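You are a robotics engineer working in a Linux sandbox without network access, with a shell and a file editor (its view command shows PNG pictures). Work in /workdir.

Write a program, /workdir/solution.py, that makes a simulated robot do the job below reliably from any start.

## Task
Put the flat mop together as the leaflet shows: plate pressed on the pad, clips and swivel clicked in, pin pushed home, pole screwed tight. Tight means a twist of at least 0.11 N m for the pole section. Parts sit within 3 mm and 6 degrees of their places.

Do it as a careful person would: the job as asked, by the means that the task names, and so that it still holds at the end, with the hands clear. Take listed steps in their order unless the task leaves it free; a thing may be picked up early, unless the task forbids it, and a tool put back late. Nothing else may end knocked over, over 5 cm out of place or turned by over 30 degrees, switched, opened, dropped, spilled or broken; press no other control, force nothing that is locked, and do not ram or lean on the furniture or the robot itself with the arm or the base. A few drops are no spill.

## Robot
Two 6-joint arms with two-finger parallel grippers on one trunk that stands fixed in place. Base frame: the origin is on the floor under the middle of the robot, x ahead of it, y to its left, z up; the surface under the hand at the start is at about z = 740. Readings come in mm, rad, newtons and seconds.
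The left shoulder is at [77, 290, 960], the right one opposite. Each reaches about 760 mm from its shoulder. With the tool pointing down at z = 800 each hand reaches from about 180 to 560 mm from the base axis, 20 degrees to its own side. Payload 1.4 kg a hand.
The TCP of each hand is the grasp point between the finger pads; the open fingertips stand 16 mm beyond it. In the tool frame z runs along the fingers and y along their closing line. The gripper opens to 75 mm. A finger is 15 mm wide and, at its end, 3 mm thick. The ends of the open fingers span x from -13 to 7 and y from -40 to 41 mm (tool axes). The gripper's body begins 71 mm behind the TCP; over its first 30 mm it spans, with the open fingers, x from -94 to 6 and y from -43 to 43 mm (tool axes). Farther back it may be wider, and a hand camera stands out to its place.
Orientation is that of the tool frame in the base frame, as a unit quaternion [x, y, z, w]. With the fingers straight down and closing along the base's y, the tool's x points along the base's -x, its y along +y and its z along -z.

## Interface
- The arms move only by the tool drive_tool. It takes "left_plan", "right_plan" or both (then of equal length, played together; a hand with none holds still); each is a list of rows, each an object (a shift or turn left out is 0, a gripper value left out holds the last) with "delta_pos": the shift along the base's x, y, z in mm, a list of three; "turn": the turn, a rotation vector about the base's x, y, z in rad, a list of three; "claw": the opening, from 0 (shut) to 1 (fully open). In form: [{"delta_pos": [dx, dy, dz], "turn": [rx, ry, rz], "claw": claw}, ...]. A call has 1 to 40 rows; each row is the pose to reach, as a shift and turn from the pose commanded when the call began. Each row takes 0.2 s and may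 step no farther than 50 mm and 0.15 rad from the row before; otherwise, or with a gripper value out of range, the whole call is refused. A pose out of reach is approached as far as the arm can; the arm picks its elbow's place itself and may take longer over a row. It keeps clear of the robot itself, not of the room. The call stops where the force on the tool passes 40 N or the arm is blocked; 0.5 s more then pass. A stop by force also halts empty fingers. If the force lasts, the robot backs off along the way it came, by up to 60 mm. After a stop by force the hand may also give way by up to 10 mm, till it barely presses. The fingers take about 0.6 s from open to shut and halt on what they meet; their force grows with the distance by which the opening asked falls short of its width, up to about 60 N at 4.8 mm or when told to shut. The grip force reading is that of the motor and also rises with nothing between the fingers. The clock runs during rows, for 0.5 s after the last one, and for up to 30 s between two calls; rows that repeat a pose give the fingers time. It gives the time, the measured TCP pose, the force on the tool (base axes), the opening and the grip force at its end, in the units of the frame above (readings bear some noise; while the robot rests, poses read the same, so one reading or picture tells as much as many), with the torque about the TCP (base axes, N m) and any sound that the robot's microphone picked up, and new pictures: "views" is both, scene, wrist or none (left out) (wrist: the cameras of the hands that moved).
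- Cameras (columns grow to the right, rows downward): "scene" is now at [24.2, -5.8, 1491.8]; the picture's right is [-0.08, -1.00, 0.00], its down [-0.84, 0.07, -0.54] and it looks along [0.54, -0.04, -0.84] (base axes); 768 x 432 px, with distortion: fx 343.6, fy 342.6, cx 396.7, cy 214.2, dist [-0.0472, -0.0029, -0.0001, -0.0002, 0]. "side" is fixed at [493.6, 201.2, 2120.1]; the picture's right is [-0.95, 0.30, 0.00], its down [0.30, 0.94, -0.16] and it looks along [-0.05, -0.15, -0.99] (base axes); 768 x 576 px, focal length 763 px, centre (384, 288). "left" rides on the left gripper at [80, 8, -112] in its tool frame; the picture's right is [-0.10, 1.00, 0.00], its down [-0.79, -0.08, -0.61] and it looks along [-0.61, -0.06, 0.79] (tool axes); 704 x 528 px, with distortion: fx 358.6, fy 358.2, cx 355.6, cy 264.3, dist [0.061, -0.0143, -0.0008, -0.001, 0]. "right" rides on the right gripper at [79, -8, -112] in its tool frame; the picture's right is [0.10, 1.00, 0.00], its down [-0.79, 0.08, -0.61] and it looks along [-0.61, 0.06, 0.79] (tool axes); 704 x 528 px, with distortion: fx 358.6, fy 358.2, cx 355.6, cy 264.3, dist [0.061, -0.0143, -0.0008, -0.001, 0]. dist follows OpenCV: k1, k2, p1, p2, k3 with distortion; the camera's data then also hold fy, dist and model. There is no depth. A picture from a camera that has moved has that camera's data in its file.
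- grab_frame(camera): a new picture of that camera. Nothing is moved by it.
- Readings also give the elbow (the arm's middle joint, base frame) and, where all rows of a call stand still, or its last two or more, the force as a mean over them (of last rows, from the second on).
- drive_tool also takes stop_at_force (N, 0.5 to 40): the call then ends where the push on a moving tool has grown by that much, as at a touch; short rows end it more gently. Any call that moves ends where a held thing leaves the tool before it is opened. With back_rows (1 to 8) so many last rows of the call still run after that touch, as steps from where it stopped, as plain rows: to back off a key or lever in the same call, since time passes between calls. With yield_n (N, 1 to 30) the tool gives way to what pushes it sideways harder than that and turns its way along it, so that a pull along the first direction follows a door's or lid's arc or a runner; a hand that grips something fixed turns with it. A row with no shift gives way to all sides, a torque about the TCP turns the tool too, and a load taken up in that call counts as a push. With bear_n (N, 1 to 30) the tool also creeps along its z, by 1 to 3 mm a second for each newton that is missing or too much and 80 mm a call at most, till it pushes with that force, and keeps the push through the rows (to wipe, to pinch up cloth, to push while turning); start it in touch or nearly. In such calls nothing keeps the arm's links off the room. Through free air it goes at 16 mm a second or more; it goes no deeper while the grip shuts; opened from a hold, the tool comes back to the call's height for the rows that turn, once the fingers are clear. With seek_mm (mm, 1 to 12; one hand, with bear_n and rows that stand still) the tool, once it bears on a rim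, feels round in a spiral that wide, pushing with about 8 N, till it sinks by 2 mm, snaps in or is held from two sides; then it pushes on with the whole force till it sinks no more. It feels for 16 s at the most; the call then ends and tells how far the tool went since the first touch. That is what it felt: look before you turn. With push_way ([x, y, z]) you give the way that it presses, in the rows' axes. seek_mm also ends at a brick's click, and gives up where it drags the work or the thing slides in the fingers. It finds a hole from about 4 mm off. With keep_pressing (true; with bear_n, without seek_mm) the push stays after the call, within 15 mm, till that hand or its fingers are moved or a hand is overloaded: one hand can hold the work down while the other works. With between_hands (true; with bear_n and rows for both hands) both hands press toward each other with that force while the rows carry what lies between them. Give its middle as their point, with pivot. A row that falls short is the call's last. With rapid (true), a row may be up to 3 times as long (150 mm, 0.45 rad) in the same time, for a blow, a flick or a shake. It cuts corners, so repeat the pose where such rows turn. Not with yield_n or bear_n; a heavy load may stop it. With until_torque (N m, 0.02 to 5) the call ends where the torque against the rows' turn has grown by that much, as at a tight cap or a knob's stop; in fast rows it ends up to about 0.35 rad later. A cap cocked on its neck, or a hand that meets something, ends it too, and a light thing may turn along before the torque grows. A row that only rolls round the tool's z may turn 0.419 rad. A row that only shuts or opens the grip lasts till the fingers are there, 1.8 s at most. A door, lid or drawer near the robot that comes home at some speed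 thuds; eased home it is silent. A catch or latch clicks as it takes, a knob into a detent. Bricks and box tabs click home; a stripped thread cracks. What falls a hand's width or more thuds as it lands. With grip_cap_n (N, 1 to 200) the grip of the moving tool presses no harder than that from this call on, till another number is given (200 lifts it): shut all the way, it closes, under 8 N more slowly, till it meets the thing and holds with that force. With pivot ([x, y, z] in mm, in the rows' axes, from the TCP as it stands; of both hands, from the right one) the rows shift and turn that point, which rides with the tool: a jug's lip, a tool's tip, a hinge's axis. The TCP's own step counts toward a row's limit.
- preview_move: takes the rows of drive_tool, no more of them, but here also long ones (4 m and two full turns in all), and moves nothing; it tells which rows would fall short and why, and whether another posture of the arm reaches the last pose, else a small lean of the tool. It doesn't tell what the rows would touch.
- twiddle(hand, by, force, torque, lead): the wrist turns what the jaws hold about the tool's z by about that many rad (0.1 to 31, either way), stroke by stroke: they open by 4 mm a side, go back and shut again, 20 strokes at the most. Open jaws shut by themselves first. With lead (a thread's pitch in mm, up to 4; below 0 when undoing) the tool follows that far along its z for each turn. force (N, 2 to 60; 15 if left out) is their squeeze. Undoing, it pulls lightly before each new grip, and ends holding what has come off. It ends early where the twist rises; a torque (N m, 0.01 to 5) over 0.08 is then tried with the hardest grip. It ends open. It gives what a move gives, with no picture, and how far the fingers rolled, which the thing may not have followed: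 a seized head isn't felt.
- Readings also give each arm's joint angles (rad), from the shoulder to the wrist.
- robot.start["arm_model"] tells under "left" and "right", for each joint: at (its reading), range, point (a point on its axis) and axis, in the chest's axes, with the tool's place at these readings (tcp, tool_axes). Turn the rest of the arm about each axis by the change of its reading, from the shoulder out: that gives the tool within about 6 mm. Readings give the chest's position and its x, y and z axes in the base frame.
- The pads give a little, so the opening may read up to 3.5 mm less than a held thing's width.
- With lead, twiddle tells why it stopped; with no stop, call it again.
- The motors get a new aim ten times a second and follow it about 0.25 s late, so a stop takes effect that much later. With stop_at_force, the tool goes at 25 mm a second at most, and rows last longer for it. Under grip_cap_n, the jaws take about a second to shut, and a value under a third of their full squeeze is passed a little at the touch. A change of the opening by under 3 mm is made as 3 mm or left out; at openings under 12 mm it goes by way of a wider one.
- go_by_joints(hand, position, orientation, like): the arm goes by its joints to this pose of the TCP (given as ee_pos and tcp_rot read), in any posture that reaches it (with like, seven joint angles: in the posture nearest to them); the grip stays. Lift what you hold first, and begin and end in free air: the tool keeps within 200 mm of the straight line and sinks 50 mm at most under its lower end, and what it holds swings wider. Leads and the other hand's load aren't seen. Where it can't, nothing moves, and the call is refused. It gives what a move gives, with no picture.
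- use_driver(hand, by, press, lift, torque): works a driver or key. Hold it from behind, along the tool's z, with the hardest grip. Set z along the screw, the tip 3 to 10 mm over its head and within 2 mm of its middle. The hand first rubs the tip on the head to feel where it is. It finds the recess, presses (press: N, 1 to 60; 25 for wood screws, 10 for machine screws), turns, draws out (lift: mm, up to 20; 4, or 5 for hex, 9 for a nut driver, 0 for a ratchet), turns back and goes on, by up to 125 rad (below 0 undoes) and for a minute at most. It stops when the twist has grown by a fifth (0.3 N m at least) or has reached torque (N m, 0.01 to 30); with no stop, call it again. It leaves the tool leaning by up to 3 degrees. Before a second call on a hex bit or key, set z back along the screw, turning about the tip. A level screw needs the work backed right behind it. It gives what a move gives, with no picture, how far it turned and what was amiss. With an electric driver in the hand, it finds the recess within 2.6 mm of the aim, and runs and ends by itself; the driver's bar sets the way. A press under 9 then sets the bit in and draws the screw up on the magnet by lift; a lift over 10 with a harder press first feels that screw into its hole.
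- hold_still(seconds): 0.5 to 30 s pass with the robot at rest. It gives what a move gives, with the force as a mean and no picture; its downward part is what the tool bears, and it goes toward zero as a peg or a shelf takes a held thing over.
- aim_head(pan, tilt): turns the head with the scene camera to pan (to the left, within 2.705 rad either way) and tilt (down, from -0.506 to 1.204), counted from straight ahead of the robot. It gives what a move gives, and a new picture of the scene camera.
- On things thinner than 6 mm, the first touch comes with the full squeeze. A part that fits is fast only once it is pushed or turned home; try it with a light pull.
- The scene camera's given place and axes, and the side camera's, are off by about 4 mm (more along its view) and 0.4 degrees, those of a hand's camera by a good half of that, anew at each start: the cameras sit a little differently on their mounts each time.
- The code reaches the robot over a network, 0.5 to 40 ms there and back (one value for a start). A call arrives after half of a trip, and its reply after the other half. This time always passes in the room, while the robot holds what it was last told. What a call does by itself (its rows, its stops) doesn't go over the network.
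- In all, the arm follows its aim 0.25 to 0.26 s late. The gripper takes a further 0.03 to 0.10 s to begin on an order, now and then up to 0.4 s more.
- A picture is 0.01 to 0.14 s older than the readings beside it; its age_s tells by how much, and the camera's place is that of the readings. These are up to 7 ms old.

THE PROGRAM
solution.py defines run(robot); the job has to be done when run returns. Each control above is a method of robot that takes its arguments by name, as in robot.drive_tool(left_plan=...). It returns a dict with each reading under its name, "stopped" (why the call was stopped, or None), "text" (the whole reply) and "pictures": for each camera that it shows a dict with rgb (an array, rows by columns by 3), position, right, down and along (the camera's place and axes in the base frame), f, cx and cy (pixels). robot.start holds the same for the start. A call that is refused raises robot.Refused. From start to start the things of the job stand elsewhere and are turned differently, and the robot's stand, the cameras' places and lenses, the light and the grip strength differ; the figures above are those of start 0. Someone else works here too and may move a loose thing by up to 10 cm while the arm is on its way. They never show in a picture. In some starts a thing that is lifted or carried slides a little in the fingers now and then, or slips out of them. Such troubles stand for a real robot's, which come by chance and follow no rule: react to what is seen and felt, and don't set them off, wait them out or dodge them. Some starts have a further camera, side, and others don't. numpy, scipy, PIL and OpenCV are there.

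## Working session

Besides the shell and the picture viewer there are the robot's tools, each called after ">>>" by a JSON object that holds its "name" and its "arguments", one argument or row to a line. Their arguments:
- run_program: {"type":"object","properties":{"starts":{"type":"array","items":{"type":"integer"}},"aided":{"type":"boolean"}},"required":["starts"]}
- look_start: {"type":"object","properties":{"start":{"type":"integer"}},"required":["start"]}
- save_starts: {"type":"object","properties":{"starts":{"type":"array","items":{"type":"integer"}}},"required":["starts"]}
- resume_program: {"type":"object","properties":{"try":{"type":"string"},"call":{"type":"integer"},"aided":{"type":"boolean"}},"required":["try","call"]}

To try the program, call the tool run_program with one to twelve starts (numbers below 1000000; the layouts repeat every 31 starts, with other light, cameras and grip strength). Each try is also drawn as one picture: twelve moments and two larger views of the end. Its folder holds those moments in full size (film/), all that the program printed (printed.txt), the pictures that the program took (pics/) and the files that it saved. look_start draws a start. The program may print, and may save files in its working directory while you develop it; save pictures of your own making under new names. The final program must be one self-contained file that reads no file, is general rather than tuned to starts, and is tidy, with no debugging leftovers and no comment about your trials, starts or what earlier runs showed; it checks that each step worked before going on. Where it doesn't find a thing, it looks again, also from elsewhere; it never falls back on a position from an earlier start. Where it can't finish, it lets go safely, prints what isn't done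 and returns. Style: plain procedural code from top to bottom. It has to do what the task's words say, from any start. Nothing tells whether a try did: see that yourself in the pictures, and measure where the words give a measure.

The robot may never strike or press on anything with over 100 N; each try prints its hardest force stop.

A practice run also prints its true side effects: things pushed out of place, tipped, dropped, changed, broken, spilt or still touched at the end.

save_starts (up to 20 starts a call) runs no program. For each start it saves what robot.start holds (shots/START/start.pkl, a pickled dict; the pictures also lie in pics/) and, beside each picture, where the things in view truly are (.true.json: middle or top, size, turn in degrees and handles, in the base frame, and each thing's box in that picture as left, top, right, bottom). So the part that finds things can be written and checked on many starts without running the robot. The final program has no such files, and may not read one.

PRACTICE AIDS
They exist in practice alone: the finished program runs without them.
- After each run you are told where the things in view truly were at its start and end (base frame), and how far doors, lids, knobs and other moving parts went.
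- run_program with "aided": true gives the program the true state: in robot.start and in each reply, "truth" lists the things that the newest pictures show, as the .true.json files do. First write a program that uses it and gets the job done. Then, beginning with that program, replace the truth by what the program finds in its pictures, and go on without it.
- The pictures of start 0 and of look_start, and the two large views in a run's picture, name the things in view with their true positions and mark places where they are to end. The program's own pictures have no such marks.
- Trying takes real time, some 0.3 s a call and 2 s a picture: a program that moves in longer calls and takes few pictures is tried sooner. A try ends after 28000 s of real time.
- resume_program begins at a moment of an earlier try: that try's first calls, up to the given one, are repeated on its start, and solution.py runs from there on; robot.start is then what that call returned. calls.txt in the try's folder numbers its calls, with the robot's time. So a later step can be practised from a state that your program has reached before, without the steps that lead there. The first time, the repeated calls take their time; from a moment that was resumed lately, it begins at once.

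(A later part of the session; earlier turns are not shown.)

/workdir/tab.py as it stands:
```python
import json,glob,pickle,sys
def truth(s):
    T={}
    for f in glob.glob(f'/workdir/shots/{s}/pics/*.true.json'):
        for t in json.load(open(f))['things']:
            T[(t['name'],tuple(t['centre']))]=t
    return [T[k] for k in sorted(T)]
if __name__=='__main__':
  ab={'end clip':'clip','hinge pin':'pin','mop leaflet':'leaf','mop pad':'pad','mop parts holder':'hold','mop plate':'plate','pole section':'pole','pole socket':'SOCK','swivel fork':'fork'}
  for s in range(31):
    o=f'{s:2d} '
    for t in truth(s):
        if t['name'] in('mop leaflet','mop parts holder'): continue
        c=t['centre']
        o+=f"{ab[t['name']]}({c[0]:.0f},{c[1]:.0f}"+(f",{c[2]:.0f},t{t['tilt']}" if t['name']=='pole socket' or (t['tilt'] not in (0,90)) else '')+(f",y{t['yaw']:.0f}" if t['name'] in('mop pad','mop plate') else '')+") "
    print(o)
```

```bash
cd /workdir && cat src/e_robot.py; cat src/c_plan.py
```

```text
# ---------------------------------------------------------------- moving the arms
# The arms are commanded by joint angles, which are turned into rows of the nominal tool pose.


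def call(control, **arguments):
    try:
        reply = getattr(S["robot"], control)(**arguments)
    except S["robot"].Refused as refusal:
        raise Trouble(f"a move was refused ({refusal})") from None
    take_readings(reply)
    return reply


def read_pose(reply, hand):
    return pose(Rotation.from_quat(reply[hand + "_tcp_rot"]).as_matrix(), reply[hand + "_ee_pos"])


def take_readings(reply):
    for hand in HANDS:
        if hand + "_ee_pos" in reply:
            S["read"][hand] = read_pose(reply, hand)
            S["q"][hand] = (np.delete(reply[hand + "_joint angles"], 2) + nominal_joints(hand, S["read"][hand])[0]) / 2
            S["opening"][hand] = reply[hand + "_opening"]
            S["force"][hand] = np.array(reply[hand + "_contact_force"])
            S["torque"][hand] = np.array(reply[hand + "_wrist_torque"])
            if S["load"][hand]:
                put(S["load"][hand][0], tool(hand) @ S["load"][hand][1])
    S["sounds"] += [str(reply["heard"])] if reply.get("heard") else []


def put(name, T):
    """Note where a thing is; what sits on the plate goes with it."""
    S["at"][name] = T
    if name == "plate":
        for part, seat in S["seat"].items():
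            S["at"][part] = T @ seat


def holder_of(name):
    return next((hand for hand in HANDS if S["load"][hand] and S["load"][hand][0] == name), None)


def tool(hand):
    return tool_at(hand, S["q"][hand])


def send(plans, preview=False, **options):
    """Play joint rows {hand: (rows, opening)}. The fingers move during the last rows; an opening of None holds the grip."""
    length = max(len(rows) for rows, _ in plans.values())
    for first in range(0, length, 40):
        arguments, ends = {}, {}
        for hand, (rows, opening) in plans.items():
            part = np.asarray(rows)[np.minimum(np.arange(first, min(first + 40, length)), len(rows) - 1)]
            steps = [twist(T, S["aim"][hand]) for T in chain(hand, part)[4]]
            grip = {} if opening is None else {"claw": float(np.clip(opening / 75, 0, 1))}
            arguments[hand + "_plan"] = [{"delta_pos": d[:3].tolist(), "turn": d[3:].tolist(), **(grip if k >= length - 7 else {})}
                                         for k, d in enumerate(steps, first)]
            ends[hand] = part[-1]
        if (preview or len(S["busy"]) > 1) and any("would fall short" in key for key in call("preview_move", **arguments)):
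            raise Trouble("an arm would meet the robot or its limits")
        reply = call("drive_tool", **arguments, **options)
        short = [str(value) for key, value in reply.items() if "out of reach" in key]
        for hand in plans:
            S["cmd"][hand] = S["q"][hand] if reply["stopped"] or short else ends[hand]
            S["aim"][hand] = chain(hand, S["cmd"][hand])[4]
        if reply["stopped"] or short:
            S["adrift"].update(plans)
            raise Trouble(reply["stopped"] or short[0])


def timed(hand, path, speed):
    """Rows that follow a joint path from the present command at `speed` mm a row, easing in and out."""
    path = np.vstack([S["cmd"][hand], path])
    path = np.vstack([between(a, b, 0.02) for a, b in zip(path, path[1:])])
    T = chain(hand, path)[4]
    turn = np.arccos(np.clip((np.einsum("nij,nij->n", T[1:, :3, :3], T[:-1, :3, :3]) - 1) / 2, -1, 1))
    cost = np.maximum(np.linalg.norm(np.diff(T[:, :3, 3], axis=0), axis=1) / speed, turn / min(0.14, speed / 250))
    length = np.r_[0, np.cumsum(np.maximum(cost, np.abs(np.diff(path, axis=0)).max(1) / 0.16) + 1e-9)]
    n = math.ceil(length[-1] + 1.5)
    pace = np.minimum(1, 0.4 * np.minimum(np.arange(1, n + 1), np.arange(n, 0, -1)))
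    if pace.sum() < length[-1]:
        pace = np.insert(pace, n // 2, 1.0)
    at = np.cumsum(pace) * length[-1] / pace.sum()
    return np.column_stack([np.interp(at, length, path[:, j]) for j in range(6)])


def follow(hand, path, speed=40.0, opening=None, rest=0):
    rows = timed(hand, path, speed)
    send({hand: (np.vstack([rows] + [rows[-1]] * rest), opening)})


WEIGHTS = {"plate": 2.0, "pole": 0.8}
PARK = np.array([-1.5, -0.25, 1.5, 1.25, math.pi / 2, 0.0])
RUN_UP = 18.0


def parked(hand):
    return np.abs(S["q"][hand] - PARK).max() < 0.1


def park(hand):
    """Take an arm out to its side. If one of its moves was cut short, its command is set afresh there."""
    S["busy"].discard(hand)
    if not parked(hand):
        follow(hand, route(hand, PARK, S["opening"][hand]), 42.0)
    if hand in S["adrift"]:
        S["adrift"].discard(hand)
        note('adrift', np.degrees(S['q'][hand] - PARK))
        T = chain(hand, PARK)[4]
        call("go_by_joints", hand=hand, position=T[:3, 3].tolist(), orientation=Rotation.from_matrix(T[:3, :3]).as_quat().tolist(),
             like=np.insert(PARK, 2, 0.0).tolist())
        S["cmd"][hand], S["aim"][hand] = PARK, T
        note('afresh', np.degrees(S['q'][hand] - PARK))


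def travel(hand, goal, opening=None):
    """Go to a posture by a clear way; the other arm makes room first, unless it has work there."""
    if OTHER[hand] not in S["busy"]:
        park(OTHER[hand])
    path = route(hand, goal, max(S["opening"][hand], opening or 0))
    follow(hand, led(hand, path), 28.0 if S["load"][hand] else 42.0, opening, rest=1)
    if np.linalg.norm(tool(hand)[:3, 3] - tool_at(hand, goal)[:3, 3]) > 25:
        raise Trouble(f"the {hand} arm didn't get to its place")


def give(hand, q, force, moment=(0, 0, 0)):
    """How far the joints' command has to lead for the tool to push (N) and twist (N m) like this."""
    return jacobian(hand, q).T @ np.r_[np.asarray(force) / 1000, moment] / STIFFNESS


def sag(hand, q):
    return give(hand, q, UP * WEIGHTS.get(S["load"][hand][0], 0.0)) if S["load"][hand] else np.zeros(6)


def led(hand, path):
    """Commands that make the joints follow a path in spite of their friction and the load."""
    lift, last, rows = sag(hand, path[-1]), S["q"][hand], []
    lag = np.clip(S["cmd"][hand] - last - lift, -1.4 * FRICTION, 1.4 * FRICTION)
    for q in path:
        moving = np.abs(q - last) > 0.007
        lag, last = np.where(moving, 0.85 * np.sign(q - last) * FRICTION, lag), np.where(moving, q, last)
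        rows.append(q + lift + lag)
    return np.array(rows)


def posture(hand, T):
    q, ok = joints_for(hand, T, 0.0)
    if not ok:
        raise Trouble(f"out of the {hand} arm's reach")
    return q


def miss(hand, T):
    return np.linalg.norm(twist(T, tool(hand)) * (1, 1, 0.6, 40, 40, 40))


def slide(hand, T, speed=10.0, opening=None, free=True):
    """Move the tool along a straight line."""
    path = straight(hand, tool(hand), T, speed)
    if path is None:
        raise Trouble(f"no straight way for the {hand} arm")
    if len(path) > 2:
        path = np.insert(path, -1, 0.3 * path[-2] + 0.7 * path[-1], axis=0)
    send({hand: (led(hand, path[1:]), opening)})
    if free and miss(hand, T) > 14:
        raise Trouble(f"something is in the {hand} hand's way")


def come_in(hand, T, way, beyond=0.0, bias=0.0, start=-RUN_UP):
    """Draw back from a pose and run up to it in one even stroke, so that every joint arrives sliding.

    Gives what the joints lack at the end; that is the bias for the next stroke.
    """
    z = np.r_[start, np.arange(start, beyond - 0.5, 2.0), beyond, beyond][:, None]
    q, ok = joints_for(hand, shifted(T, z * way), 0.0)
    if not ok.all():
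        raise Trouble(f"out of the {hand} arm's reach")
    slope = (posture(hand, T) - posture(hand, shifted(T, -6 * way))) / 6
    wind_up = np.maximum(0, 1.8 * FRICTION - 12 * np.abs(slope)) * np.clip((z + 6) / 12, -1, 0)
    rows = q + sag(hand, q[-1]) + bias + np.sign(slope) * (FRICTION * np.clip((z + 15) / 3, -1, 1) + wind_up)
    send({hand: (np.vstack([timed(hand, rows[:1], 9.0), rows[1:]]), None)})
    if not beyond and miss(hand, T) > 14:
        raise Trouble(f"something is in the {hand} hand's way")
    return q[-1] - S["q"][hand]


def set_grip(hand, opening, **options):
    send({hand: (np.array([S["cmd"][hand]] * 3), opening)}, **options)


def leaning(hand, T, force, moment=(0, 0, 0)):
    """The command that asks for a pose and, on top of it, a push (N) and a twist (N m) at the tool's point."""
    q = posture(hand, T)
    lead = give(hand, q, force, moment)
    d = twist(*chain(hand, np.array([q + lead, q]))[4])
    lead /= max(1, np.linalg.norm(d[:3]) / MOST_LEAD[0], np.linalg.norm(d[3:]) / MOST_LEAD[1])
    return np.clip(q + sag(hand, q) + lead + np.clip(lead, -FRICTION, FRICTION), Q_LOW + 0.005, Q_HIGH - 0.005)


def press(*pushes, ramp=4.0):
    """Build up pushes (hand, pose, force, twist) slowly and hold them. Tells whether the arms could."""
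    try:
        plans = {}
        for hand, *push in pushes:
            goal = leaning(hand, *push)
            d = twist(*chain(hand, np.array([goal, S["cmd"][hand]]))[4])
            count = math.ceil(max(1, np.linalg.norm(d[:3]) / (2 * ramp), np.linalg.norm(d[3:]) / (0.015 * ramp)))
            plans[hand] = np.vstack([np.linspace(S["cmd"][hand], goal, count + 1)[1:], goal, goal]), None
        send(plans, True)
    except Trouble:
        note('press failed', sys.exc_info()[1])
        return False
    return True


def clear_the_view():
    """Raise both hands above everything and swing the arms out to the sides."""
    for stage in ("up", "out"):
        plans = {}
        for hand in HANDS:
            T = tool(hand)
            if stage == "up":
                out = unit((T[:3, 3] - arm_base(hand)) * (1, 1, 0))
                goal = turned(shifted(T, UP * (1085 - T[2, 3])), np.cross(out, UP) * 0.6, T[:3, 3] * (1, 1, 0) + 1085 * UP)
                d = twist(goal, T)
                path = joints_for(hand, np.array([nudged(T, d * np.r_[[k] * 3, [k ** 1.5] * 3]) for k in np.linspace(0.1, 1, 10)]))[0]
                path = np.clip(path, Q_LOW + 0.02, Q_HIGH - 0.02)
            else:
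                path = [np.r_[S["q"][hand][0], PARK[1:]], PARK]
            plans[hand] = (timed(hand, path, 40.0), 75.0)
        send(plans)


def begin(robot):
    degree = math.radians(1)
    mean = np.r_[0, 0, 0, np.array([0, -0.3, 0, 0.35, 0.3, 0, 0, 0, 0.03, 0.02, 0.7]) * degree]
    spread = np.diag(np.r_[1, 1, 1, np.array([0.2, 0.3, 0.6, 0.5, 0.5, 2.5, 2.5, 2, 0.03, 0.06, 0.2]) * degree] ** 2)
    shared = np.diag(np.r_[10, 10, 1.5, np.zeros(11)] ** 2)
    S.clear()
    S.update(robot=robot, sounds=[], rng=np.random.default_rng(0), table=(pose(None, (450, 0, TABLE)), np.array([200.0, 450.0])),
             x=np.r_[mean, mean, 0, 0, 0], P=block_diag(np.block([[spread + shared, shared], [shared, spread + shared]]), np.eye(3)),
             **{key: {} for key in ("at", "seat", "read", "q", "opening", "force", "torque", "gain", "mount", "used", "width")},
             **{key: set() for key in ("seen", "upset", "busy", "adrift", "done")}, load=dict.fromkeys(HANDS))
    take_readings(robot.start)
    S["aim"], S["cmd"] = dict(S["read"]), dict(S["q"])
    for hand in HANDS:
        S["mount"][hand] = inv(S["read"][hand]) @ camera_pose(robot.start["pictures"][hand])


# ---------------------------------------------------------------- clearance and routes

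# The shelf that carries the arms, and the room round it that the robot itself keeps its hands out of.
SHELF, KEEP_OUT = block((-90, -430, 795), (166, 430, 862)), block((-100, -440, 785), (170, 440, 872))
FIXTURES = [SHELF, block((-40, -40, 860), (40, 40, 1500)), block((900, -900, 0), (1100, 900, 2000))]
CRUISE, POLE_SLIDE = 812.0, 50.0


def hand_balls(hand, opening):
    """Balls (x, y, z, radius) that cover a gripper, in the tool frame. The first 40 are its fingers."""
    rows = ((13.7, 1.6, (-3, 1, 5)), (6, 2.2, (-10, -3, 4.4)), (-4, 3.2, (-17, -10, -3, 3.4)), (-17, 5.5, (-23, -15, -7, 1)),
            (-35, 9, (-31, -17, -2.5)), (-54, 12.5, (-41, -23, -6)))
    balls = [(x, s * (opening / 2 + r), z, r) for s in (-1, 1) for z, r, xs in rows for x in xs]
    wide = max(47, opening / 2 + 25)
    balls += [(x, y * (wide - 14), z, 19) for x in (-80, -56, -32, -8) for y in (-1, -0.33, 0.33, 1) for z in (-78, -90)]
    balls += [(x, s * (wide - 4), -68, 7) for x in (-90, 2) for s in (-1, 1)]
    balls += [(-44, 0, z, 38) for z in (-115, -140, -166)]
    balls += [(87, 8 * SIDE[hand], -120, 28)] + [(x, 6 * SIDE[hand], -128, 14) for x in (58, 34, 10)]
    return np.array(balls, float)


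def load_balls(name, grip):
    """Balls that cover a held part, in the tool frame; the pole may slide down till its cap meets the fingers."""
    points = form_of(name)["core"]
    points = points[np.unique(np.round(points / 10), axis=0, return_index=True)[1]]
    radius = {"pole": 14, "socket": 9}.get(name, 2)
    if name == "pole":
        points = samples((0, 0, 6 - np.clip(220 - apply(inv(grip), 7 * UP)[2], 0, POLE_SLIDE)), (0, 0, 260), 12)
    elif name == "plate":
        points = np.array([(x, y, 2) for x in np.linspace(-173, 173, 15) for y in np.linspace(-56, 56, 5)])
        if "pad" in S["seat"]:
            points = np.vstack([points[::2] * (0.95, 0.85, 1), apply(S["seat"]["pad"], points)])
    return np.column_stack([apply(grip, points), np.full(len(points), radius)])


def arm_balls(hand, q, local):
    """The balls of a gripper and of its arm's links for an array of joint readings."""
    c = calibration(hand)
    shoulder, elbow, pitch, wrist, T, root, motor = chain(hand, q + joint_error(q, c))
    links = [motor, (motor + pitch) / 2, (pitch + wrist) / 2] + [pitch + (root - pitch) * k for k in np.linspace(0, 1, 7)]
    links += [elbow + (shoulder - elbow) * k for k in np.linspace(0, 1, 7)]
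    centres = np.concatenate([local[:, :3] @ T[:, :3, :3].transpose(0, 2, 1) + T[:, None, :3, 3], np.stack(links, 1)], 1)
    return apply(base_error(hand, c), centres), np.r_[local[:, 3], 42, 42, 44, 50, [36] * 5, 42, 52, [36] * 5, 45]


def obstacles(skip=()):
    found = [(s["planes"], s["points"]) for s in FIXTURES]
    for name, T in S["at"].items():
        if name not in skip and not ("plate" in skip and name in S["seat"]):
            for s in form_of(name)["solids"]:
                N = s["planes"][:, :3] @ T[:3, :3].T
                found.append((np.column_stack([N, s["planes"][:, 3] - N @ T[:3, 3]]), apply(T, s["points"])))
    return found


def gaps(centres, radii, things, near=45.0):
    """The least distance between each set of balls and some convex things, up to `near`."""
    least = np.full(len(centres), near)
    low, high = (centres - radii[:, None]).min(1) - near, (centres + radii[:, None]).max(1) + near
    for planes, points in things:
        close = np.flatnonzero((low < points.max(0)).all(1) & (high > points.min(0)).all(1))
        if len(close):
            d = (centres[close].astype(np.float32) @ planes[:, :3].T.astype(np.float32) + planes[:, 3].astype(np.float32)).max(2)
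            least[close] = np.minimum(least[close], (d - radii).min(1))
    return least


def ball_gaps(a, radii_a, b, radii_b):
    d2 = (a * a).sum(-1)[..., None] + (b * b).sum(-1)[..., None, :] - 2 * a @ np.swapaxes(b, -1, -2)
    return (np.sqrt(np.maximum(d2, 0)) - radii_a[:, None] - radii_b).min((-1, -2))


def arm_gaps(hand, centres, radii, theirs):
    """How much room to spare an arm's balls have to the other arm in one posture."""
    other, least = OTHER[hand], np.full(len(centres), 200.0)
    balls, their_radii = arm_balls(other, theirs[None], hand_balls(other, S["opening"][other])[np.r_[0:40:3, 40:83]])
    close = np.flatnonzero(ball_gaps(centres[:, 76:83], radii[76:83], balls[0], their_radii) < 330)
    least[close] = ball_gaps(centres[close], radii, balls[0], their_radii) - 34
    return least


def clearance(hand, q, opening, load=None, skip=(), floor=TABLE, alone=False):
    """How far an arm and its load stay from everything else, for an array of joint readings."""
    q = np.atleast_2d(q)
    local = hand_balls(hand, opening)
    count = len(local)
    if load is not None:
        local, skip = np.vstack([local, load_balls(*load)]), (*skip, load[0])
    centres, radii = arm_balls(hand, q, local)
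    least = np.minimum(gaps(centres[:, :-5], radii[:-5], obstacles(skip)), (centres[..., 2] - radii).min(1) - floor)
    T = chain(hand, q)[4]
    unbent = local[:count, :3] @ T[:, :3, :3].transpose(0, 2, 1) + T[:, None, :3, 3]
    least = np.minimum(least, gaps(unbent, radii[:count], [(KEEP_OUT["planes"], KEEP_OUT["points"])]))
    column = arm_base(hand) + calibration(hand)[:3] - np.outer((0, 40, 80), UP)
    own = np.concatenate([centres[:, -5:], np.broadcast_to(column, (len(q), 3, 3))], 1)
    least = np.minimum(least, ball_gaps(centres[:, :len(local)], radii[:len(local)], own, np.r_[radii[-5:], 45, 45, 45]))
    return least if alone else np.minimum(least, arm_gaps(hand, centres, radii, S["q"][OTHER[hand]]))


def between(a, b, step=0.03):
    return np.linspace(a, b, max(2, math.ceil(np.abs((b - a) * (1, 1, 1, 0.7, 0.6, 0.5)).max() / step) + 1))


def straight(hand, A, B, step=8.0):
    """The joint readings along a straight line of the tool, or None."""
    d = twist(B, A)
    n = math.ceil(max(1, np.linalg.norm(d[:3]) / step, np.linalg.norm(d[3:]) / 0.05))
    q, ok = joints_for(hand, np.array([nudged(A, d * k / n) for k in range(n + 1)]), 0.0)
    return q if ok.all() and np.abs(np.diff(q, axis=0)).max() < 0.3 else None


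def link(hand, a, b):
    """From one posture to another; a hand with a load keeps to a straight line if it can."""
    q = between(a, b)
    if S["load"][hand] and len(q) > 2:
        T = tool_at(hand, q)
        line, ok = joints_for(hand, pose(T[:, :3, :3], np.linspace(T[0, :3, 3], T[-1, :3, 3], len(q))), 0.0)
        if ok[1:-1].all() and np.abs(np.diff(line, axis=0)).max() < 0.12:
            return np.vstack([a, line[1:-1], b])
    return q


def detour(hand, a, b, spread):
    """A random posture round the way from a to b; with a load, one at about the height of its ends."""
    rng, share = S["rng"], S["rng"].random()
    q = np.clip(a + (b - a) * share + rng.normal(0, 0.25 + 0.6 * spread, (40, 6)), Q_LOW + 0.1, Q_HIGH - 0.1)
    q[:, 2] = np.maximum(q[:, 2], 0.6)
    if not S["load"][hand]:
        return q[0]
    A, B = tool_at(hand, np.array([a, b]))[:, :3, 3]
    shifts = np.column_stack([rng.normal(0, 50 + 120 * spread, (40, 2)), rng.uniform(0, 30 + 200 * spread, 40)])
    near, ok = joints_for(hand, pose(tool_at(hand, q)[:, :3, :3], A + (B - A) * share + shifts), 0.08)
    return near[ok.argmax()] if ok.any() else q[0]


def connect(hand, a, b, free, tries):
    """Corner postures of a free way from a to b (two trees grown toward each other), or None."""
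    if free(link(hand, a, b)).all():
        return [a, b]
    trees = [([a], [-1]), ([b], [-1])]
    for attempt in range(tries):
        goal, arrived = detour(hand, a, b, attempt / tries), False
        for nodes, parents in trees[::1 if attempt % 2 else -1]:
            nearest = int(np.linalg.norm(np.array(nodes) - goal, axis=1).argmin())
            way = link(hand, nodes[nearest], goal)
            count = int(np.cumprod(free(way)).sum())
            arrived = count == len(way)
            if count < 2 or (count < 5 and not arrived):
                arrived = False
                break
            goal = way[count - 1 if arrived else count - 3]
            nodes.append(goal)
            parents.append(nearest)
        if arrived:
            halves = []
            for nodes, parents in trees:
                branch = [len(nodes) - 1]
                for _ in nodes:
                    if parents[branch[-1]] >= 0:
                        branch.append(parents[branch[-1]])
                halves.append([nodes[k] for k in branch])
            corners, kept, at = halves[0][::-1] + halves[1][1:], [a], 0
            for _ in corners:
                if at < len(corners) - 1:
                    at = next(k for k in range(len(corners) - 1, at, -1)
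                              if k == at + 1 or free(link(hand, corners[at], corners[k])).all())
                    kept.append(corners[at])
            if all(free(link(hand, p, r)).all() for p, r in zip(kept, kept[1:])):
                return kept
    return None


def table_margin(points):
    """How far inside the table's outline these points lie."""
    T, half = S["table"]
    return (half - np.abs(apply(inv(T), points)[..., :2])).min(-1)


def route(hand, goal, opening):
    """Joint readings along a clear way to a posture: up, across and down again. A load stays low and over the table."""
    start, load = S["q"][hand], S["load"][hand]

    def room(q, floor=TABLE):
        return clearance(hand, q, opening, load, floor=floor)

    def rise(q, height):
        T, least = tool_at(hand, q), min(6.0, room(q)[0]) - 1.5
        local = np.vstack([hand_balls(hand, opening)] + ([load_balls(*load)] if load else []))
        missing = height - (apply(T, local[:, :3])[:, 2] - local[:, 3]).min()
        for way in (UP, -T[:3, 2], unit(UP + 0.5 * EX), unit(UP - 0.5 * T[:3, 2] * (1, 1, 0))):
            up = straight(hand, T, shifted(T, way * max(missing, 0) / max(way[2], 0.5)))
            if up is not None and room(up).min() > least:
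                return up
        return q[None]

    direct = link(hand, start, goal)
    if np.linalg.norm(tool_at(hand, direct)[:, :3, 3] - tool_at(hand, goal)[:3, 3], axis=1).max() < 90:
        gap = room(direct)
        if gap.min() > min(10.0, gap[0] - 1, gap[-1] - 1):
            return direct
    ways = [(CRUISE + 14, 22, 100, 40), (CRUISE + 14, 10, 60, 120), (CRUISE + 70, 10, 40, 120), (TABLE, 10, 0, 150), (TABLE, 6, -500, 250)]
    if load:
        ways = [(height, 15, 100, tries) for tries in (0, 40) for height in (TABLE + 45, CRUISE + 5, CRUISE + 40)] + ways[1:]
    for height, margin, inside, tries in ways:
        up, down, floor = rise(start, height), rise(goal, height)[::-1], max(TABLE, min(height, CRUISE + 14) - 26)
        ends = np.array([up[-1], down[0]])
        spare, tips = room(ends, floor), tool_at(hand, ends)[:, :3, 3]

        def free(q):
            from_ends = np.linalg.norm(q[:, None] - ends, axis=2)
            wrist, T = chain(hand, q)[3] - arm_base(hand), tool_at(hand, q)
            ahead = wrist[:, 0] * np.cos(q[:, 0]) - SIDE[hand] * wrist[:, 1] * np.sin(q[:, 0])
            ok = (room(q, floor) > np.minimum(margin, (np.minimum(spare, margin) - 1 + 25 * from_ends).min(1))) & (ahead > 70) & (wrist[:, 2] < 420)
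            if load and inside > -500:
                ok &= (table_margin(T[:, :3, 3]) > min(inside, table_margin(tips).min() - 10)) & (T[:, 2, 3] < tips[:, 2].max() + 170 - inside)
            return ok

        corners = connect(hand, ends[0], ends[1], free, tries) if spare.min() > -3 or floor == TABLE else None
        if corners:
            note('route', height, margin, inside, len(corners)) if load else None
            return np.vstack([up] + [link(hand, p, r) for p, r in zip(corners, corners[1:])] + [down])
    raise Trouble(f"no clear way for the {hand} arm")
```

```bash
cd /workdir && ls runs | tail -30; ls runs/050_start417 | head; wc -l runs/050_start417/calls.txt; cat sheet.py; tail -30 runs/050_start417/calls.txt | cut -c1-220
```

```text
044_start34
045_start23
046_start23
047_start310
047_start311
047_start312
047_start313
047_start314
047_start315
047_start316
047_start317
047_start318
047_start319
047_start320
047_start321
048_start312
048_start317
049_start317
050_start415
050_start416
050_start417
050_start418
050_start419
050_start420
050_start421
050_start422
050_start423
050_start424
050_start425
050_start426
calls.txt
film
film.png
pics
printed.txt
solution.py
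511 runs/050_start417/calls.txt
import sys,glob,json,os,cv2,numpy as np
# sheet.py RUN START T0 T1 [max] : pictures taken between two robot times
run,start,t0,t1=int(sys.argv[1]),sys.argv[2],float(sys.argv[3]),float(sys.argv[4]); most=int(sys.argv[5]) if len(sys.argv)>5 else 20
d=f'runs/{run:03d}_start{start}'
calls=[l.split() for l in open(d+'/calls.txt') if l[0].isdigit()]
grabs=[(c[0],float(c[1])) for c in calls if c[3] in('grab_frame','aim_head')]
files=sorted((f for f in glob.glob(d+'/pics/*.png') if not os.path.basename(f).startswith('000')),key=lambda f:int(os.path.basename(f).split('_')[0]))
print(len(grabs),len(files))
sel=[(f,g) for f,g in zip(files,grabs) if t0<=g[1]<=t1]; print(len(sel),'in range')
sel=[sel[k] for k in sorted(set(np.linspace(0,len(sel)-1,min(most,len(sel))).round().astype(int)))]
ims=[cv2.putText(cv2.resize(cv2.imread(f),(320,240)),f'{os.path.basename(f)[:-4]} c{g[0]} {g[1]:.0f}s',(4,16),0,.5,(0,255,255),2) for f,g in sel]
while len(ims)%4: ims.append(ims[0]*0)
cv2.imwrite('v/a.png',np.vstack([np.hstack(ims[k:k+4]) for k in range(0,len(ims),4)]))
482 1080.5 s drive_tool
483 1080.5 s grab_frame
484 1084.5 s drive_tool
485 1084.5 s grab_frame
486 1086.7 s drive_tool
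487 1086.7 s grab_frame
488 1097.2 s drive_tool
489 1101.7 s drive_tool
490 1101.7 s grab_frame
491 1105.2 s drive_tool
492 1105.2 s grab_frame
493 1108.6 s drive_tool
494 1112.0 s drive_tool
495 1113.3 s drive_tool
496 1114.2 s drive_tool
497 1114.2 s preview_move
498 1115.4 s drive_tool
499 1116.1 s drive_tool
500 1116.1 s preview_move
501 1117.2 s drive_tool
502 1118.0 s drive_tool
503 1118.0 s preview_move
504 1119.1 s drive_tool
505 1119.9 s drive_tool
506 1119.9 s preview_move
507 1121.0 s drive_tool
508 1121.7 s drive_tool
509 1121.8 s preview_move
510 1122.9 s drive_tool
511 1123.6 s drive_tool
```

```bash
cd /workdir && cat src/f_see.py
```

```text
# ---------------------------------------------------------------- looking

TAN = np.array([138.0, 130.0, 105.0])
TALL = ("leaflet", "pole", "socket", "holder")


def polygons(view, point_sets):
    return [cv2.convexHull(project(view, points).astype(np.float32))[:, 0] for points in point_sets
            if ((points - view["T"][:3, 3]) @ view["T"][:3, 2]).max() > 20]


def paint(size, outlines, grow=0):
    image = np.zeros(size, np.uint8)
    for outline in outlines:
        cv2.fillConvexPoly(image, np.round(outline * 8).astype(np.int32), 1, cv2.LINE_8, 3)
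    return cv2.dilate(image, np.ones((2 * grow + 1,) * 2, np.uint8)) > 0


def silhouette(view, names, grow):
    sets = [apply(S["at"][name], s["points"]) for name in names if name in S["at"] for s in form_of(name)["solids"]]
    return paint(view["free"].shape, polygons(view, sets), grow)


def hide_robot(view, camera):
    """Mark what the robot's own parts cover in a view."""
    for hand in HANDS:
        sets = [apply(tool(hand), piece) for piece in gripper_pieces(hand, S["opening"][hand])]
        view["free"][paint(view["free"].shape, polygons(view, sets), 3 if hand == camera else 6)] = 0
        if hand != camera:
            centres, radii = (a[0][40:] if a.ndim > 1 else a[40:] for a in arm_balls(hand, S["q"][hand][None], hand_balls(hand, 75)))
            depth = (centres - view["T"][:3, 3]) @ view["T"][:3, 2]
            for uv, radius, z in zip(project(view, centres), radii, depth):
                if z > 40:
                    cv2.circle(view["free"], (round(uv[0]), round(uv[1])), round((radius + 4) * view["f"][0] / z), 0, -1)
    h, w = view["free"].shape
    pixels, eye = np.mgrid[2:h:4, 2:w:4].reshape(2, -1).T[:, ::-1], view["T"][:3, 3]
    shelf = crosses([SHELF], eye, eye + rays(view, pixels), 2.0, np.inf).reshape(len(range(2, h, 4)), -1)
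    view["free"][cv2.resize(shelf.view(np.uint8), (w, h), interpolation=cv2.INTER_NEAREST) > 0] = 0


def balance(view, camera):
    """Take the camera's colour cast and brightness out, by the table's colour, and sort the pixels by colour."""
    h, w = view["free"].shape
    grid = np.mgrid[4:w:8, 4:h:8].reshape(2, -1).T
    bare = (view["free"] > 0) & ~silhouette(view, S["at"], 4)
    grid = grid[bare[grid[:, 1], grid[:, 0]] & (table_margin(on_level(view, grid, TABLE)) > 20)]
    L = np.log(view["rgb"][grid[:, 1], grid[:, 0]] + 1)
    gain = S["gain"].get(camera, np.ones(3))
    for width in (0.09,) if camera in S["gain"] else (np.inf, 0.16, 0.07):
        d = L + np.log(gain / TAN)
        tan = (np.abs(d - d[:, 1:2]).max(1) < width) & (d[:, 1] > -1)
        if tan.sum() > 60:
            gain = S["gain"][camera] = gain / np.exp(np.median(d[tan], axis=0))
    view["rgb"] *= gain.astype(np.float32)
    L = np.log((cv2.GaussianBlur(view["rgb"], (0, 0), 0.6 if camera == "scene" else 1.0) + 4) / (TAN + 4))
    red, blue, light = L[..., 0] - L[..., 1], L[..., 2] - L[..., 1], L[..., 1]
    pale = (blue > 0.13) & (red > -0.33) & (red < 0.1)
    view["is"] = {"teal": (red <= -0.33) & (blue > 0.1), "red": red > 0.38, "wood": (red > 0.09) & (blue < -0.07),
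                  "grey": pale & (light < 0.12) & (light > -1.1), "white": pale & (light > -0.05),
                  "table": (np.abs(red) < 0.08) & (np.abs(blue) < 0.06) & (light > -0.5)}
    bright = cv2.findContours(((blue > 0.08) & (light > 0.28)).astype(np.uint8), cv2.RETR_EXTERNAL, cv2.CHAIN_APPROX_SIMPLE)[0]
    view["is"]["paper"] = cv2.drawContours(np.zeros((h, w), np.uint8), bright, -1, 1, -1) > 0
    view["light"] = light
    return view


def head_view():
    view = make_view(call("grab_frame", camera="scene")["pictures"]["scene"])
    hide_robot(view, "scene")
    return dict(balance(view, "scene"), reach=5)


def hand_view(hand):
    picture = call("grab_frame", camera=hand)["pictures"][hand]
    view = dict(make_view(picture), T=tool(hand) @ S["mount"][hand], hand=hand)
    hide_robot(view, hand)
    return balance(view, hand)


def find_table(view):
    """The table's top as a rectangle, from the pixels of its colour."""
    count, labels, stats, _ = cv2.connectedComponentsWithStats(
        cv2.morphologyEx((view["is"]["table"] & (view["free"] > 0)).astype(np.uint8), cv2.MORPH_OPEN, np.ones((9, 9))))
    if count < 2:
        raise Trouble("the table isn't in sight")
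    pieces = 1 + np.flatnonzero(stats[1:, 4] > 0.06 * stats[1:, 4].max())
    points = on_level(view, np.argwhere(np.isin(labels, pieces))[:, ::-1], TABLE)
    centre, size, angle = cv2.minAreaRect(points[:, :2].astype(np.float32))
    S["table"] = pose(spin(2, math.radians(angle)), (*centre, TABLE)), np.array(size) / 2


def support_at(point, name):
    """The height of what a thing would rest on here."""
    tops = [TABLE]
    for other, half, top in (("pad", (175, 57), PAD_TOP), ("plate", (165, 47), PLATE_TOP)):
        if other in S["at"] and name not in (other, "pad", "leaflet", "holder") and not holder_of(other):
            if (np.abs(apply(inv(S["at"][other]), point)[:2]) < half).all():
                tops.append(S["at"][other][2, 3] + top)
    return max(tops)


def resting(name, R, point):
    """The pose of a thing that rests, turned like this, with its middle over a point."""
    upright_pole = name == "pole" and R[2, 2] > 0.9
    height = (TABLE + 12 if upright_pole else support_at(point, name)) + foot_of(name, R)
    return pose(R, np.r_[(point - R @ middle_of(name))[:2], height])


def surroundings(*names):
    return [(form_of(name), T) for name, T in S["at"].items() if name not in names]


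def own_pixels(view, name, apart=()):
    """The pixels that have a thing's colour and aren't explained by other things, and those that can't tell."""
    form, known = form_of(name), [other for other in S["at"] if other != name and other not in apart]
    own = view["is"][form["colour"]].copy()
    alike = [other for other in known if form_of(other)["colour"] == form["colour"] or other in ("leaflet", "pole")]
    grow = 3 if "hand" not in view else 7
    unknown = (view["free"] == 0) | (own & silhouette(view, alike, grow)) | silhouette(view, set(known) & set(TALL), 0)
    if form["colour"] in ("grey", "teal"):
        edging = silhouette(view, [other for other in known if other in ("pad", "plate", "socket")], grow)
        bare_pad = silhouette(view, {"pad"} & set(known), grow) & ~silhouette(view, {"plate"} & set(known), 0)
        solid = cv2.morphologyEx(own.astype(np.uint8), cv2.MORPH_OPEN, np.ones((2 * grow - 1,) * 2)) > 0
        if form["colour"] == "grey" and bare_pad.any():
            solid &= ~bare_pad | (view["light"] < np.median(view["light"][bare_pad]) - 0.4)
        own &= ~edging | solid
    return own & ~unknown, unknown


def overlap(view, name, T, own, unknown):
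    """How well a thing's silhouette and the pixels of its colour round it cover each other (0 to 1)."""
    outlines = polygons(view, [apply(T, s["points"]) for s in form_of(name)["painted"]])
    inside, around = (paint(own.shape, outlines, grow) & ~unknown for grow in (0, 15))
    return (inside & own).sum() / max(1, (inside | (around & own)).sum())


def candidates(view, name, near=None, within=150.0, rests=None, apart=()):
    """Poses at which a thing's silhouette matches the pixels of its colour, the best first, with their scores."""
    form, (own, unknown) = form_of(name), own_pixels(view, name, apart)
    stats, centres = cv2.connectedComponentsWithStats(own.astype(np.uint8))[2:]
    anchor = form["painted"][0]["points"].mean(0) if name in ("pole", "leaflet") else middle_of(name)
    found = []
    for k in 1 + np.argsort(-stats[1:, 4])[:14]:
        for order, rest in enumerate(rests or rests_of(name)):
            half_turn = abs(rest[2, 2]) > 0.99 and name not in ("pin", "leaflet")
            yaws = np.arange(0, math.pi if half_turn else 2 * math.pi, math.radians({"plate": 7.5, "pad": 7.5, "pole": 3}.get(name, 15)))
            yaws = np.radians(np.arange(-130, -49, 5)) if name == "leaflet" else yaws[:1] if name == "pole" and half_turn else yaws
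            for yaw in yaws:
                match = match_silhouette(view, name, spin(2, yaw) @ rest, anchor, centres[k], stats[k, 4], own, unknown, near, within)
                if match is None:
                    break
                found.append((match[0] - 0.03 * order, match[1], k))
    return sorted(found, key=lambda f: -f[0])


def match_silhouette(view, name, R, anchor, pixel, area, own, unknown, near, within):
    T = resting(name, R, on_level(view, [pixel], TABLE + 15)[0])
    for _ in range(2):
        point = apply(T, anchor)
        T = resting(name, R, apply(T, middle_of(name)) + on_level(view, [pixel], point[2])[0] - point)
    middle = apply(T, middle_of(name))
    out_of_reach = name in PARTS and min(np.linalg.norm((middle - arm_base(hand))[:2]) for hand in HANDS) > 770
    if out_of_reach or table_margin(middle) < -40 or (near is not None and np.linalg.norm((middle - near)[:2]) > within):
        return None
    outlines = polygons(view, [apply(T, s["points"]) for s in form_of(name)["painted"]])
    size = sum(cv2.contourArea(outline) for outline in outlines)
    if not outlines or not 0.1 * size < area < 12 * size:
        return None
    scale = min(1.0, 26 / math.sqrt(size))
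    rim_, slack = 3, max(4, round(0.5 * math.sqrt(size) * scale))
    low = np.floor(np.vstack(outlines).min(0) * scale) - rim_ - 1
    width, height = (np.ceil(np.vstack(outlines).max(0) * scale) + rim_ + 2 - low).astype(int)
    shapes = [(outline * scale - low) * 3 + 1 for outline in outlines]
    inside, around = (cv2.resize(paint((3 * height, 3 * width), shapes, grow).astype(np.float32), (width, height),
                                 interpolation=cv2.INTER_AREA) for grow in (0, 3 * rim_))
    M = np.array([[scale, 0, slack - low[0]], [0, scale, slack - low[1]]])
    hits, blind = (cv2.warpAffine(mask.view(np.uint8), M, (width + 2 * slack, height + 2 * slack), flags=cv2.INTER_NEAREST,
                                  borderValue=border).astype(np.float32) for mask, border in ((own, 0), (unknown, 1)))
    score = (cv2.matchTemplate(hits, 3 * inside - around, cv2.TM_CCORR) + 1.3 * cv2.matchTemplate(blind, inside, cv2.TM_CCORR)) / inside.sum() - 1
    _, best, _, where = cv2.minMaxLoc(score)
    point = apply(T, anchor)
    moved = on_level(view, project(view, point[None]) + (np.array(where) - slack) / scale, point[2])[0]
    return best, resting(name, R, middle + moved - point)


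def search(view, name, near=None, within=150.0, rests=None, apart=()):
    """Find a thing in a view: the best few silhouettes are fitted to the edges, and the best fit is given."""
    close, best = "hand" in view, None
    found = candidates(view, name, near, within, rests, apart)
    for match, T, _ in [f for f in found[:6 if close else 3] if f[0] > max(0.05, found[0][0] - 0.25)]:
        for lean in (0.8, 15) if close and kind_of(name) in ("socket", "clip", "fork", "pin") else (0.8,) if close else (0.2,):
            prior = belief((12, 12, max(lean / 2, 2 if close else 1)), (lean, lean, 12))
            reaches = (14, 10, 7, 5, 3, 2, 2) if close else (5, 4, 3, 2, 2)
            result = fit_one(view, form_of(name), T, prior, surroundings(name, *apart), reaches)
            result.update(match=match, merit=result["score"] + (0.4 if close else 1.5) * match - 0.1 * (lean > 1))
            if best is None or result["merit"] > best["merit"]:
                best = result
            if result["score"] > 0.75:
                break
    return best


def survey(view, names):
    """Find these things in a view of the head's camera, the big ones first. Gives how well each was matched."""
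    before, matches = {name: S["at"].pop(name) for name in names if name in S["at"]}, {}
    for name in names:
        for rests in ([rest_like(name, before[name]) if name in before else rests_of(name)[0]], None):
            result = search(view, name, rests=rests, apart=S["seat"] if name == "plate" else ())
            if result and result["match"] > (0.55 if rests and kind_of(name) in RESTS else 0.15):
                S["at"][name], matches[name] = result["T"], result["match"]
                break
    S["overview"] = view
    return matches
```

```bash
cd /workdir && cat runs/050_start417/printed.txt | cut -c1-300 | head; python3 sheet.py 50 417 0 420 24; cp v/a.png v/a1.png; python3 sheet.py 50 417 420 1130 24; cp v/a.png v/a2.png; python3 tab.py | head -40
```

```text
The hands aren't clear yet: row 1 (row 1: the arm would meet the robot's body; short by 11.0 mm and 0.0 rad)
The hands aren't clear yet: row 1 (row 1: the arm would meet the robot's body; short by 11.0 mm and 0.0 rad)
The hands aren't clear yet: row 1 (row 1: the arm would meet the robot's body; short by 11.0 mm and 0.0 rad)
Not done: second clip clicked in, fork clicked in, socket set in the fork, pin pushed home, pole stood in the socket, pole screwed tight. Last trouble: row 1 (row 1: the arm would meet the robot's body; short by 11.0 mm and 0.0 rad).
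202 202
79 in range
202 202
123 in range
 0 clip(396,226) clip(539,362) pin(327,-330) pad(515,-30,y-90) plate(352,-10,y-82) pole(508,-353) SOCK(485,-92,791,t0) fork(476,206) 
 1 clip(269,143) clip(501,179) pin(233,-350) pad(452,-125,y-95) plate(252,-83,y-85) pole(325,-470) SOCK(311,-317,782,t0) fork(353,156) 
 2 clip(303,447) clip(559,294) pin(349,-328) pad(504,46,y103) plate(335,-13,y-89) pole(449,-341) SOCK(453,-73,782,t0) fork(436,327) 
 3 clip(265,194) clip(335,376) pin(524,-323) pad(422,-52,y-99) plate(242,-43,y-97) pole(341,-396) SOCK(438,-520,782,t0) fork(455,202) 
 4 clip(257,358) clip(315,411) pin(219,-156) pad(432,26,y93) plate(265,102,y-92) pole(442,-287) SOCK(292,-196,782,t0) fork(467,267) 
 5 clip(479,292) clip(573,246) pin(633,-11) pad(503,24,y-89) plate(364,4,y-89) pole(510,-315) SOCK(501,37,791,t0) fork(363,303) 
 6 clip(326,300) clip(343,146) pin(295,-503) pad(510,-115,y-98) plate(314,-120,y-84) pole(475,-440) SOCK(464,-161,791,t0) fork(486,183) 
 7 clip(348,302) clip(484,413) pin(350,-240) pad(523,58,y-83) plate(334,76,y-90) pole(499,-265) SOCK(617,-258,782,t0) fork(462,308) 
 8 clip(408,342) clip(444,261) pin(484,-367) pad(646,-30,y104) plate(443,-7,y-77) pole(609,-401) SOCK(393,-232,782,t0) fork(594,200) 
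 9 clip(326,311) clip(430,413) pin(292,-197) pad(522,16,y106) plate(304,90,y-86) pole(530,-352) SOCK(432,-22,782,t0) fork(575,314) 
10 clip(306,364) clip(380,285) pin(278,-290) pad(534,151,y-91) plate(352,-35,y86) pole(561,-235) SOCK(623,-247,782,t0) fork(504,410) 
11 clip(271,63) clip(528,52) pin(398,-549) pad(394,-91,y-90) plate(243,-152,y-92) pole(429,-450) SOCK(352,-86,791,t0) fork(397,213) 
12 clip(348,321) clip(497,478) pin(327,-307) pad(452,75,y-95) plate(289,-3,y-87) pole(510,-300) SOCK(346,-9,763,t66) fork(459,321) 
13 clip(257,278) clip(443,195) pin(314,-385) pad(401,-52,y-90) plate(245,-15,y78) pole(442,-468) SOCK(337,-328,782,t0) fork(401,316) 
14 clip(184,-76) clip(339,324) pin(541,-473) pad(419,-19,y-98) plate(266,-88,y-88) pole(389,-356) SOCK(303,-349,782,t0) fork(256,138) 
15 clip(367,319) clip(630,106) pin(316,-485) pad(476,-134,y-94) plate(326,-98,y-91) pole(477,-453) SOCK(545,-496,782,t0) fork(387,184) 
16 clip(470,317) clip(568,335) pin(519,-392) pad(516,50,y91) plate(373,33,y-85) pole(494,-304) SOCK(602,-177,782,t0) fork(462,447) 
17 clip(408,92) clip(509,234) pin(403,-373) pad(538,-150,y78) plate(340,-124,y-90) pole(591,-480) SOCK(568,-244,791,t0) fork(489,124) 
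18 clip(389,372) clip(556,155) pin(199,-183) pad(447,-55,y-91) plate(259,154,y81) pole(498,-380) SOCK(233,-343,782,t0) fork(394,174) 
19 clip(263,431) clip(534,0) pin(320,-246) pad(418,35,y-91) plate(283,-30,y-93) pole(489,-354) SOCK(439,29,791,t0) fork(423,343) 
20 clip(523,94) clip(698,159) pin(409,-426) pad(489,-146,y-84) plate(340,-106,y-91) pole(603,-469) SOCK(443,-493,782,t0) fork(593,102) 
21 clip(304,349) clip(449,140) pin(313,-362) pad(478,-74,y-91) plate(324,5,y-87) pole(525,-404) SOCK(397,-360,782,t0) fork(553,162) 
22 clip(388,227) clip(481,342) pin(379,-284) pad(586,-11,y-91) plate(412,-39,y-83) pole(661,-393) SOCK(422,-359,782,t0) fork(517,254) 
23 clip(300,336) clip(352,238) pin(254,-94) pad(415,20,y-90) plate(219,121,y-86) pole(412,-296) SOCK(512,-67,782,t0) fork(393,343) 
24 clip(308,422) clip(434,292) pin(352,-261) pad(486,38,y73) plate(295,-40,y92) pole(482,-313) SOCK(521,57,791,t0) fork(584,307) 
25 clip(462,348) clip(555,290) pin(461,-210) pad(534,64,y-85) plate(359,179,y-87) pole(569,-315) SOCK(462,-283,782,t0) fork(677,419) 
26 clip(252,204) clip(340,308) pin(292,-342) pad(415,-30,y-90) plate(263,-109,y-84) pole(464,-388) SOCK(372,-81,791,t0) fork(566,-69) 
27 clip(333,390) clip(415,393) pin(462,-218) pad(552,-5,y-86) plate(334,150,y87) pole(620,-350) SOCK(353,-254,782,t0) fork(501,370) 
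28 clip(264,373) clip(448,228) pin(556,-331) pad(419,-40,y-88) plate(275,24,y-85) pole(327,-355) SOCK(415,-455,782,t0) fork(460,350) 
29 clip(270,205) clip(393,367) pin(507,-401) pad(511,93,y-87) plate(373,97,y-92) pole(441,-285) SOCK(238,-189,782,t0) fork(509,326) 
30 clip(254,516) clip(382,343) pin(376,-196) pad(427,101,y89) plate(261,31,y-84) pole(515,-278) SOCK(189,-199,782,t0) fork(240,352) 
```

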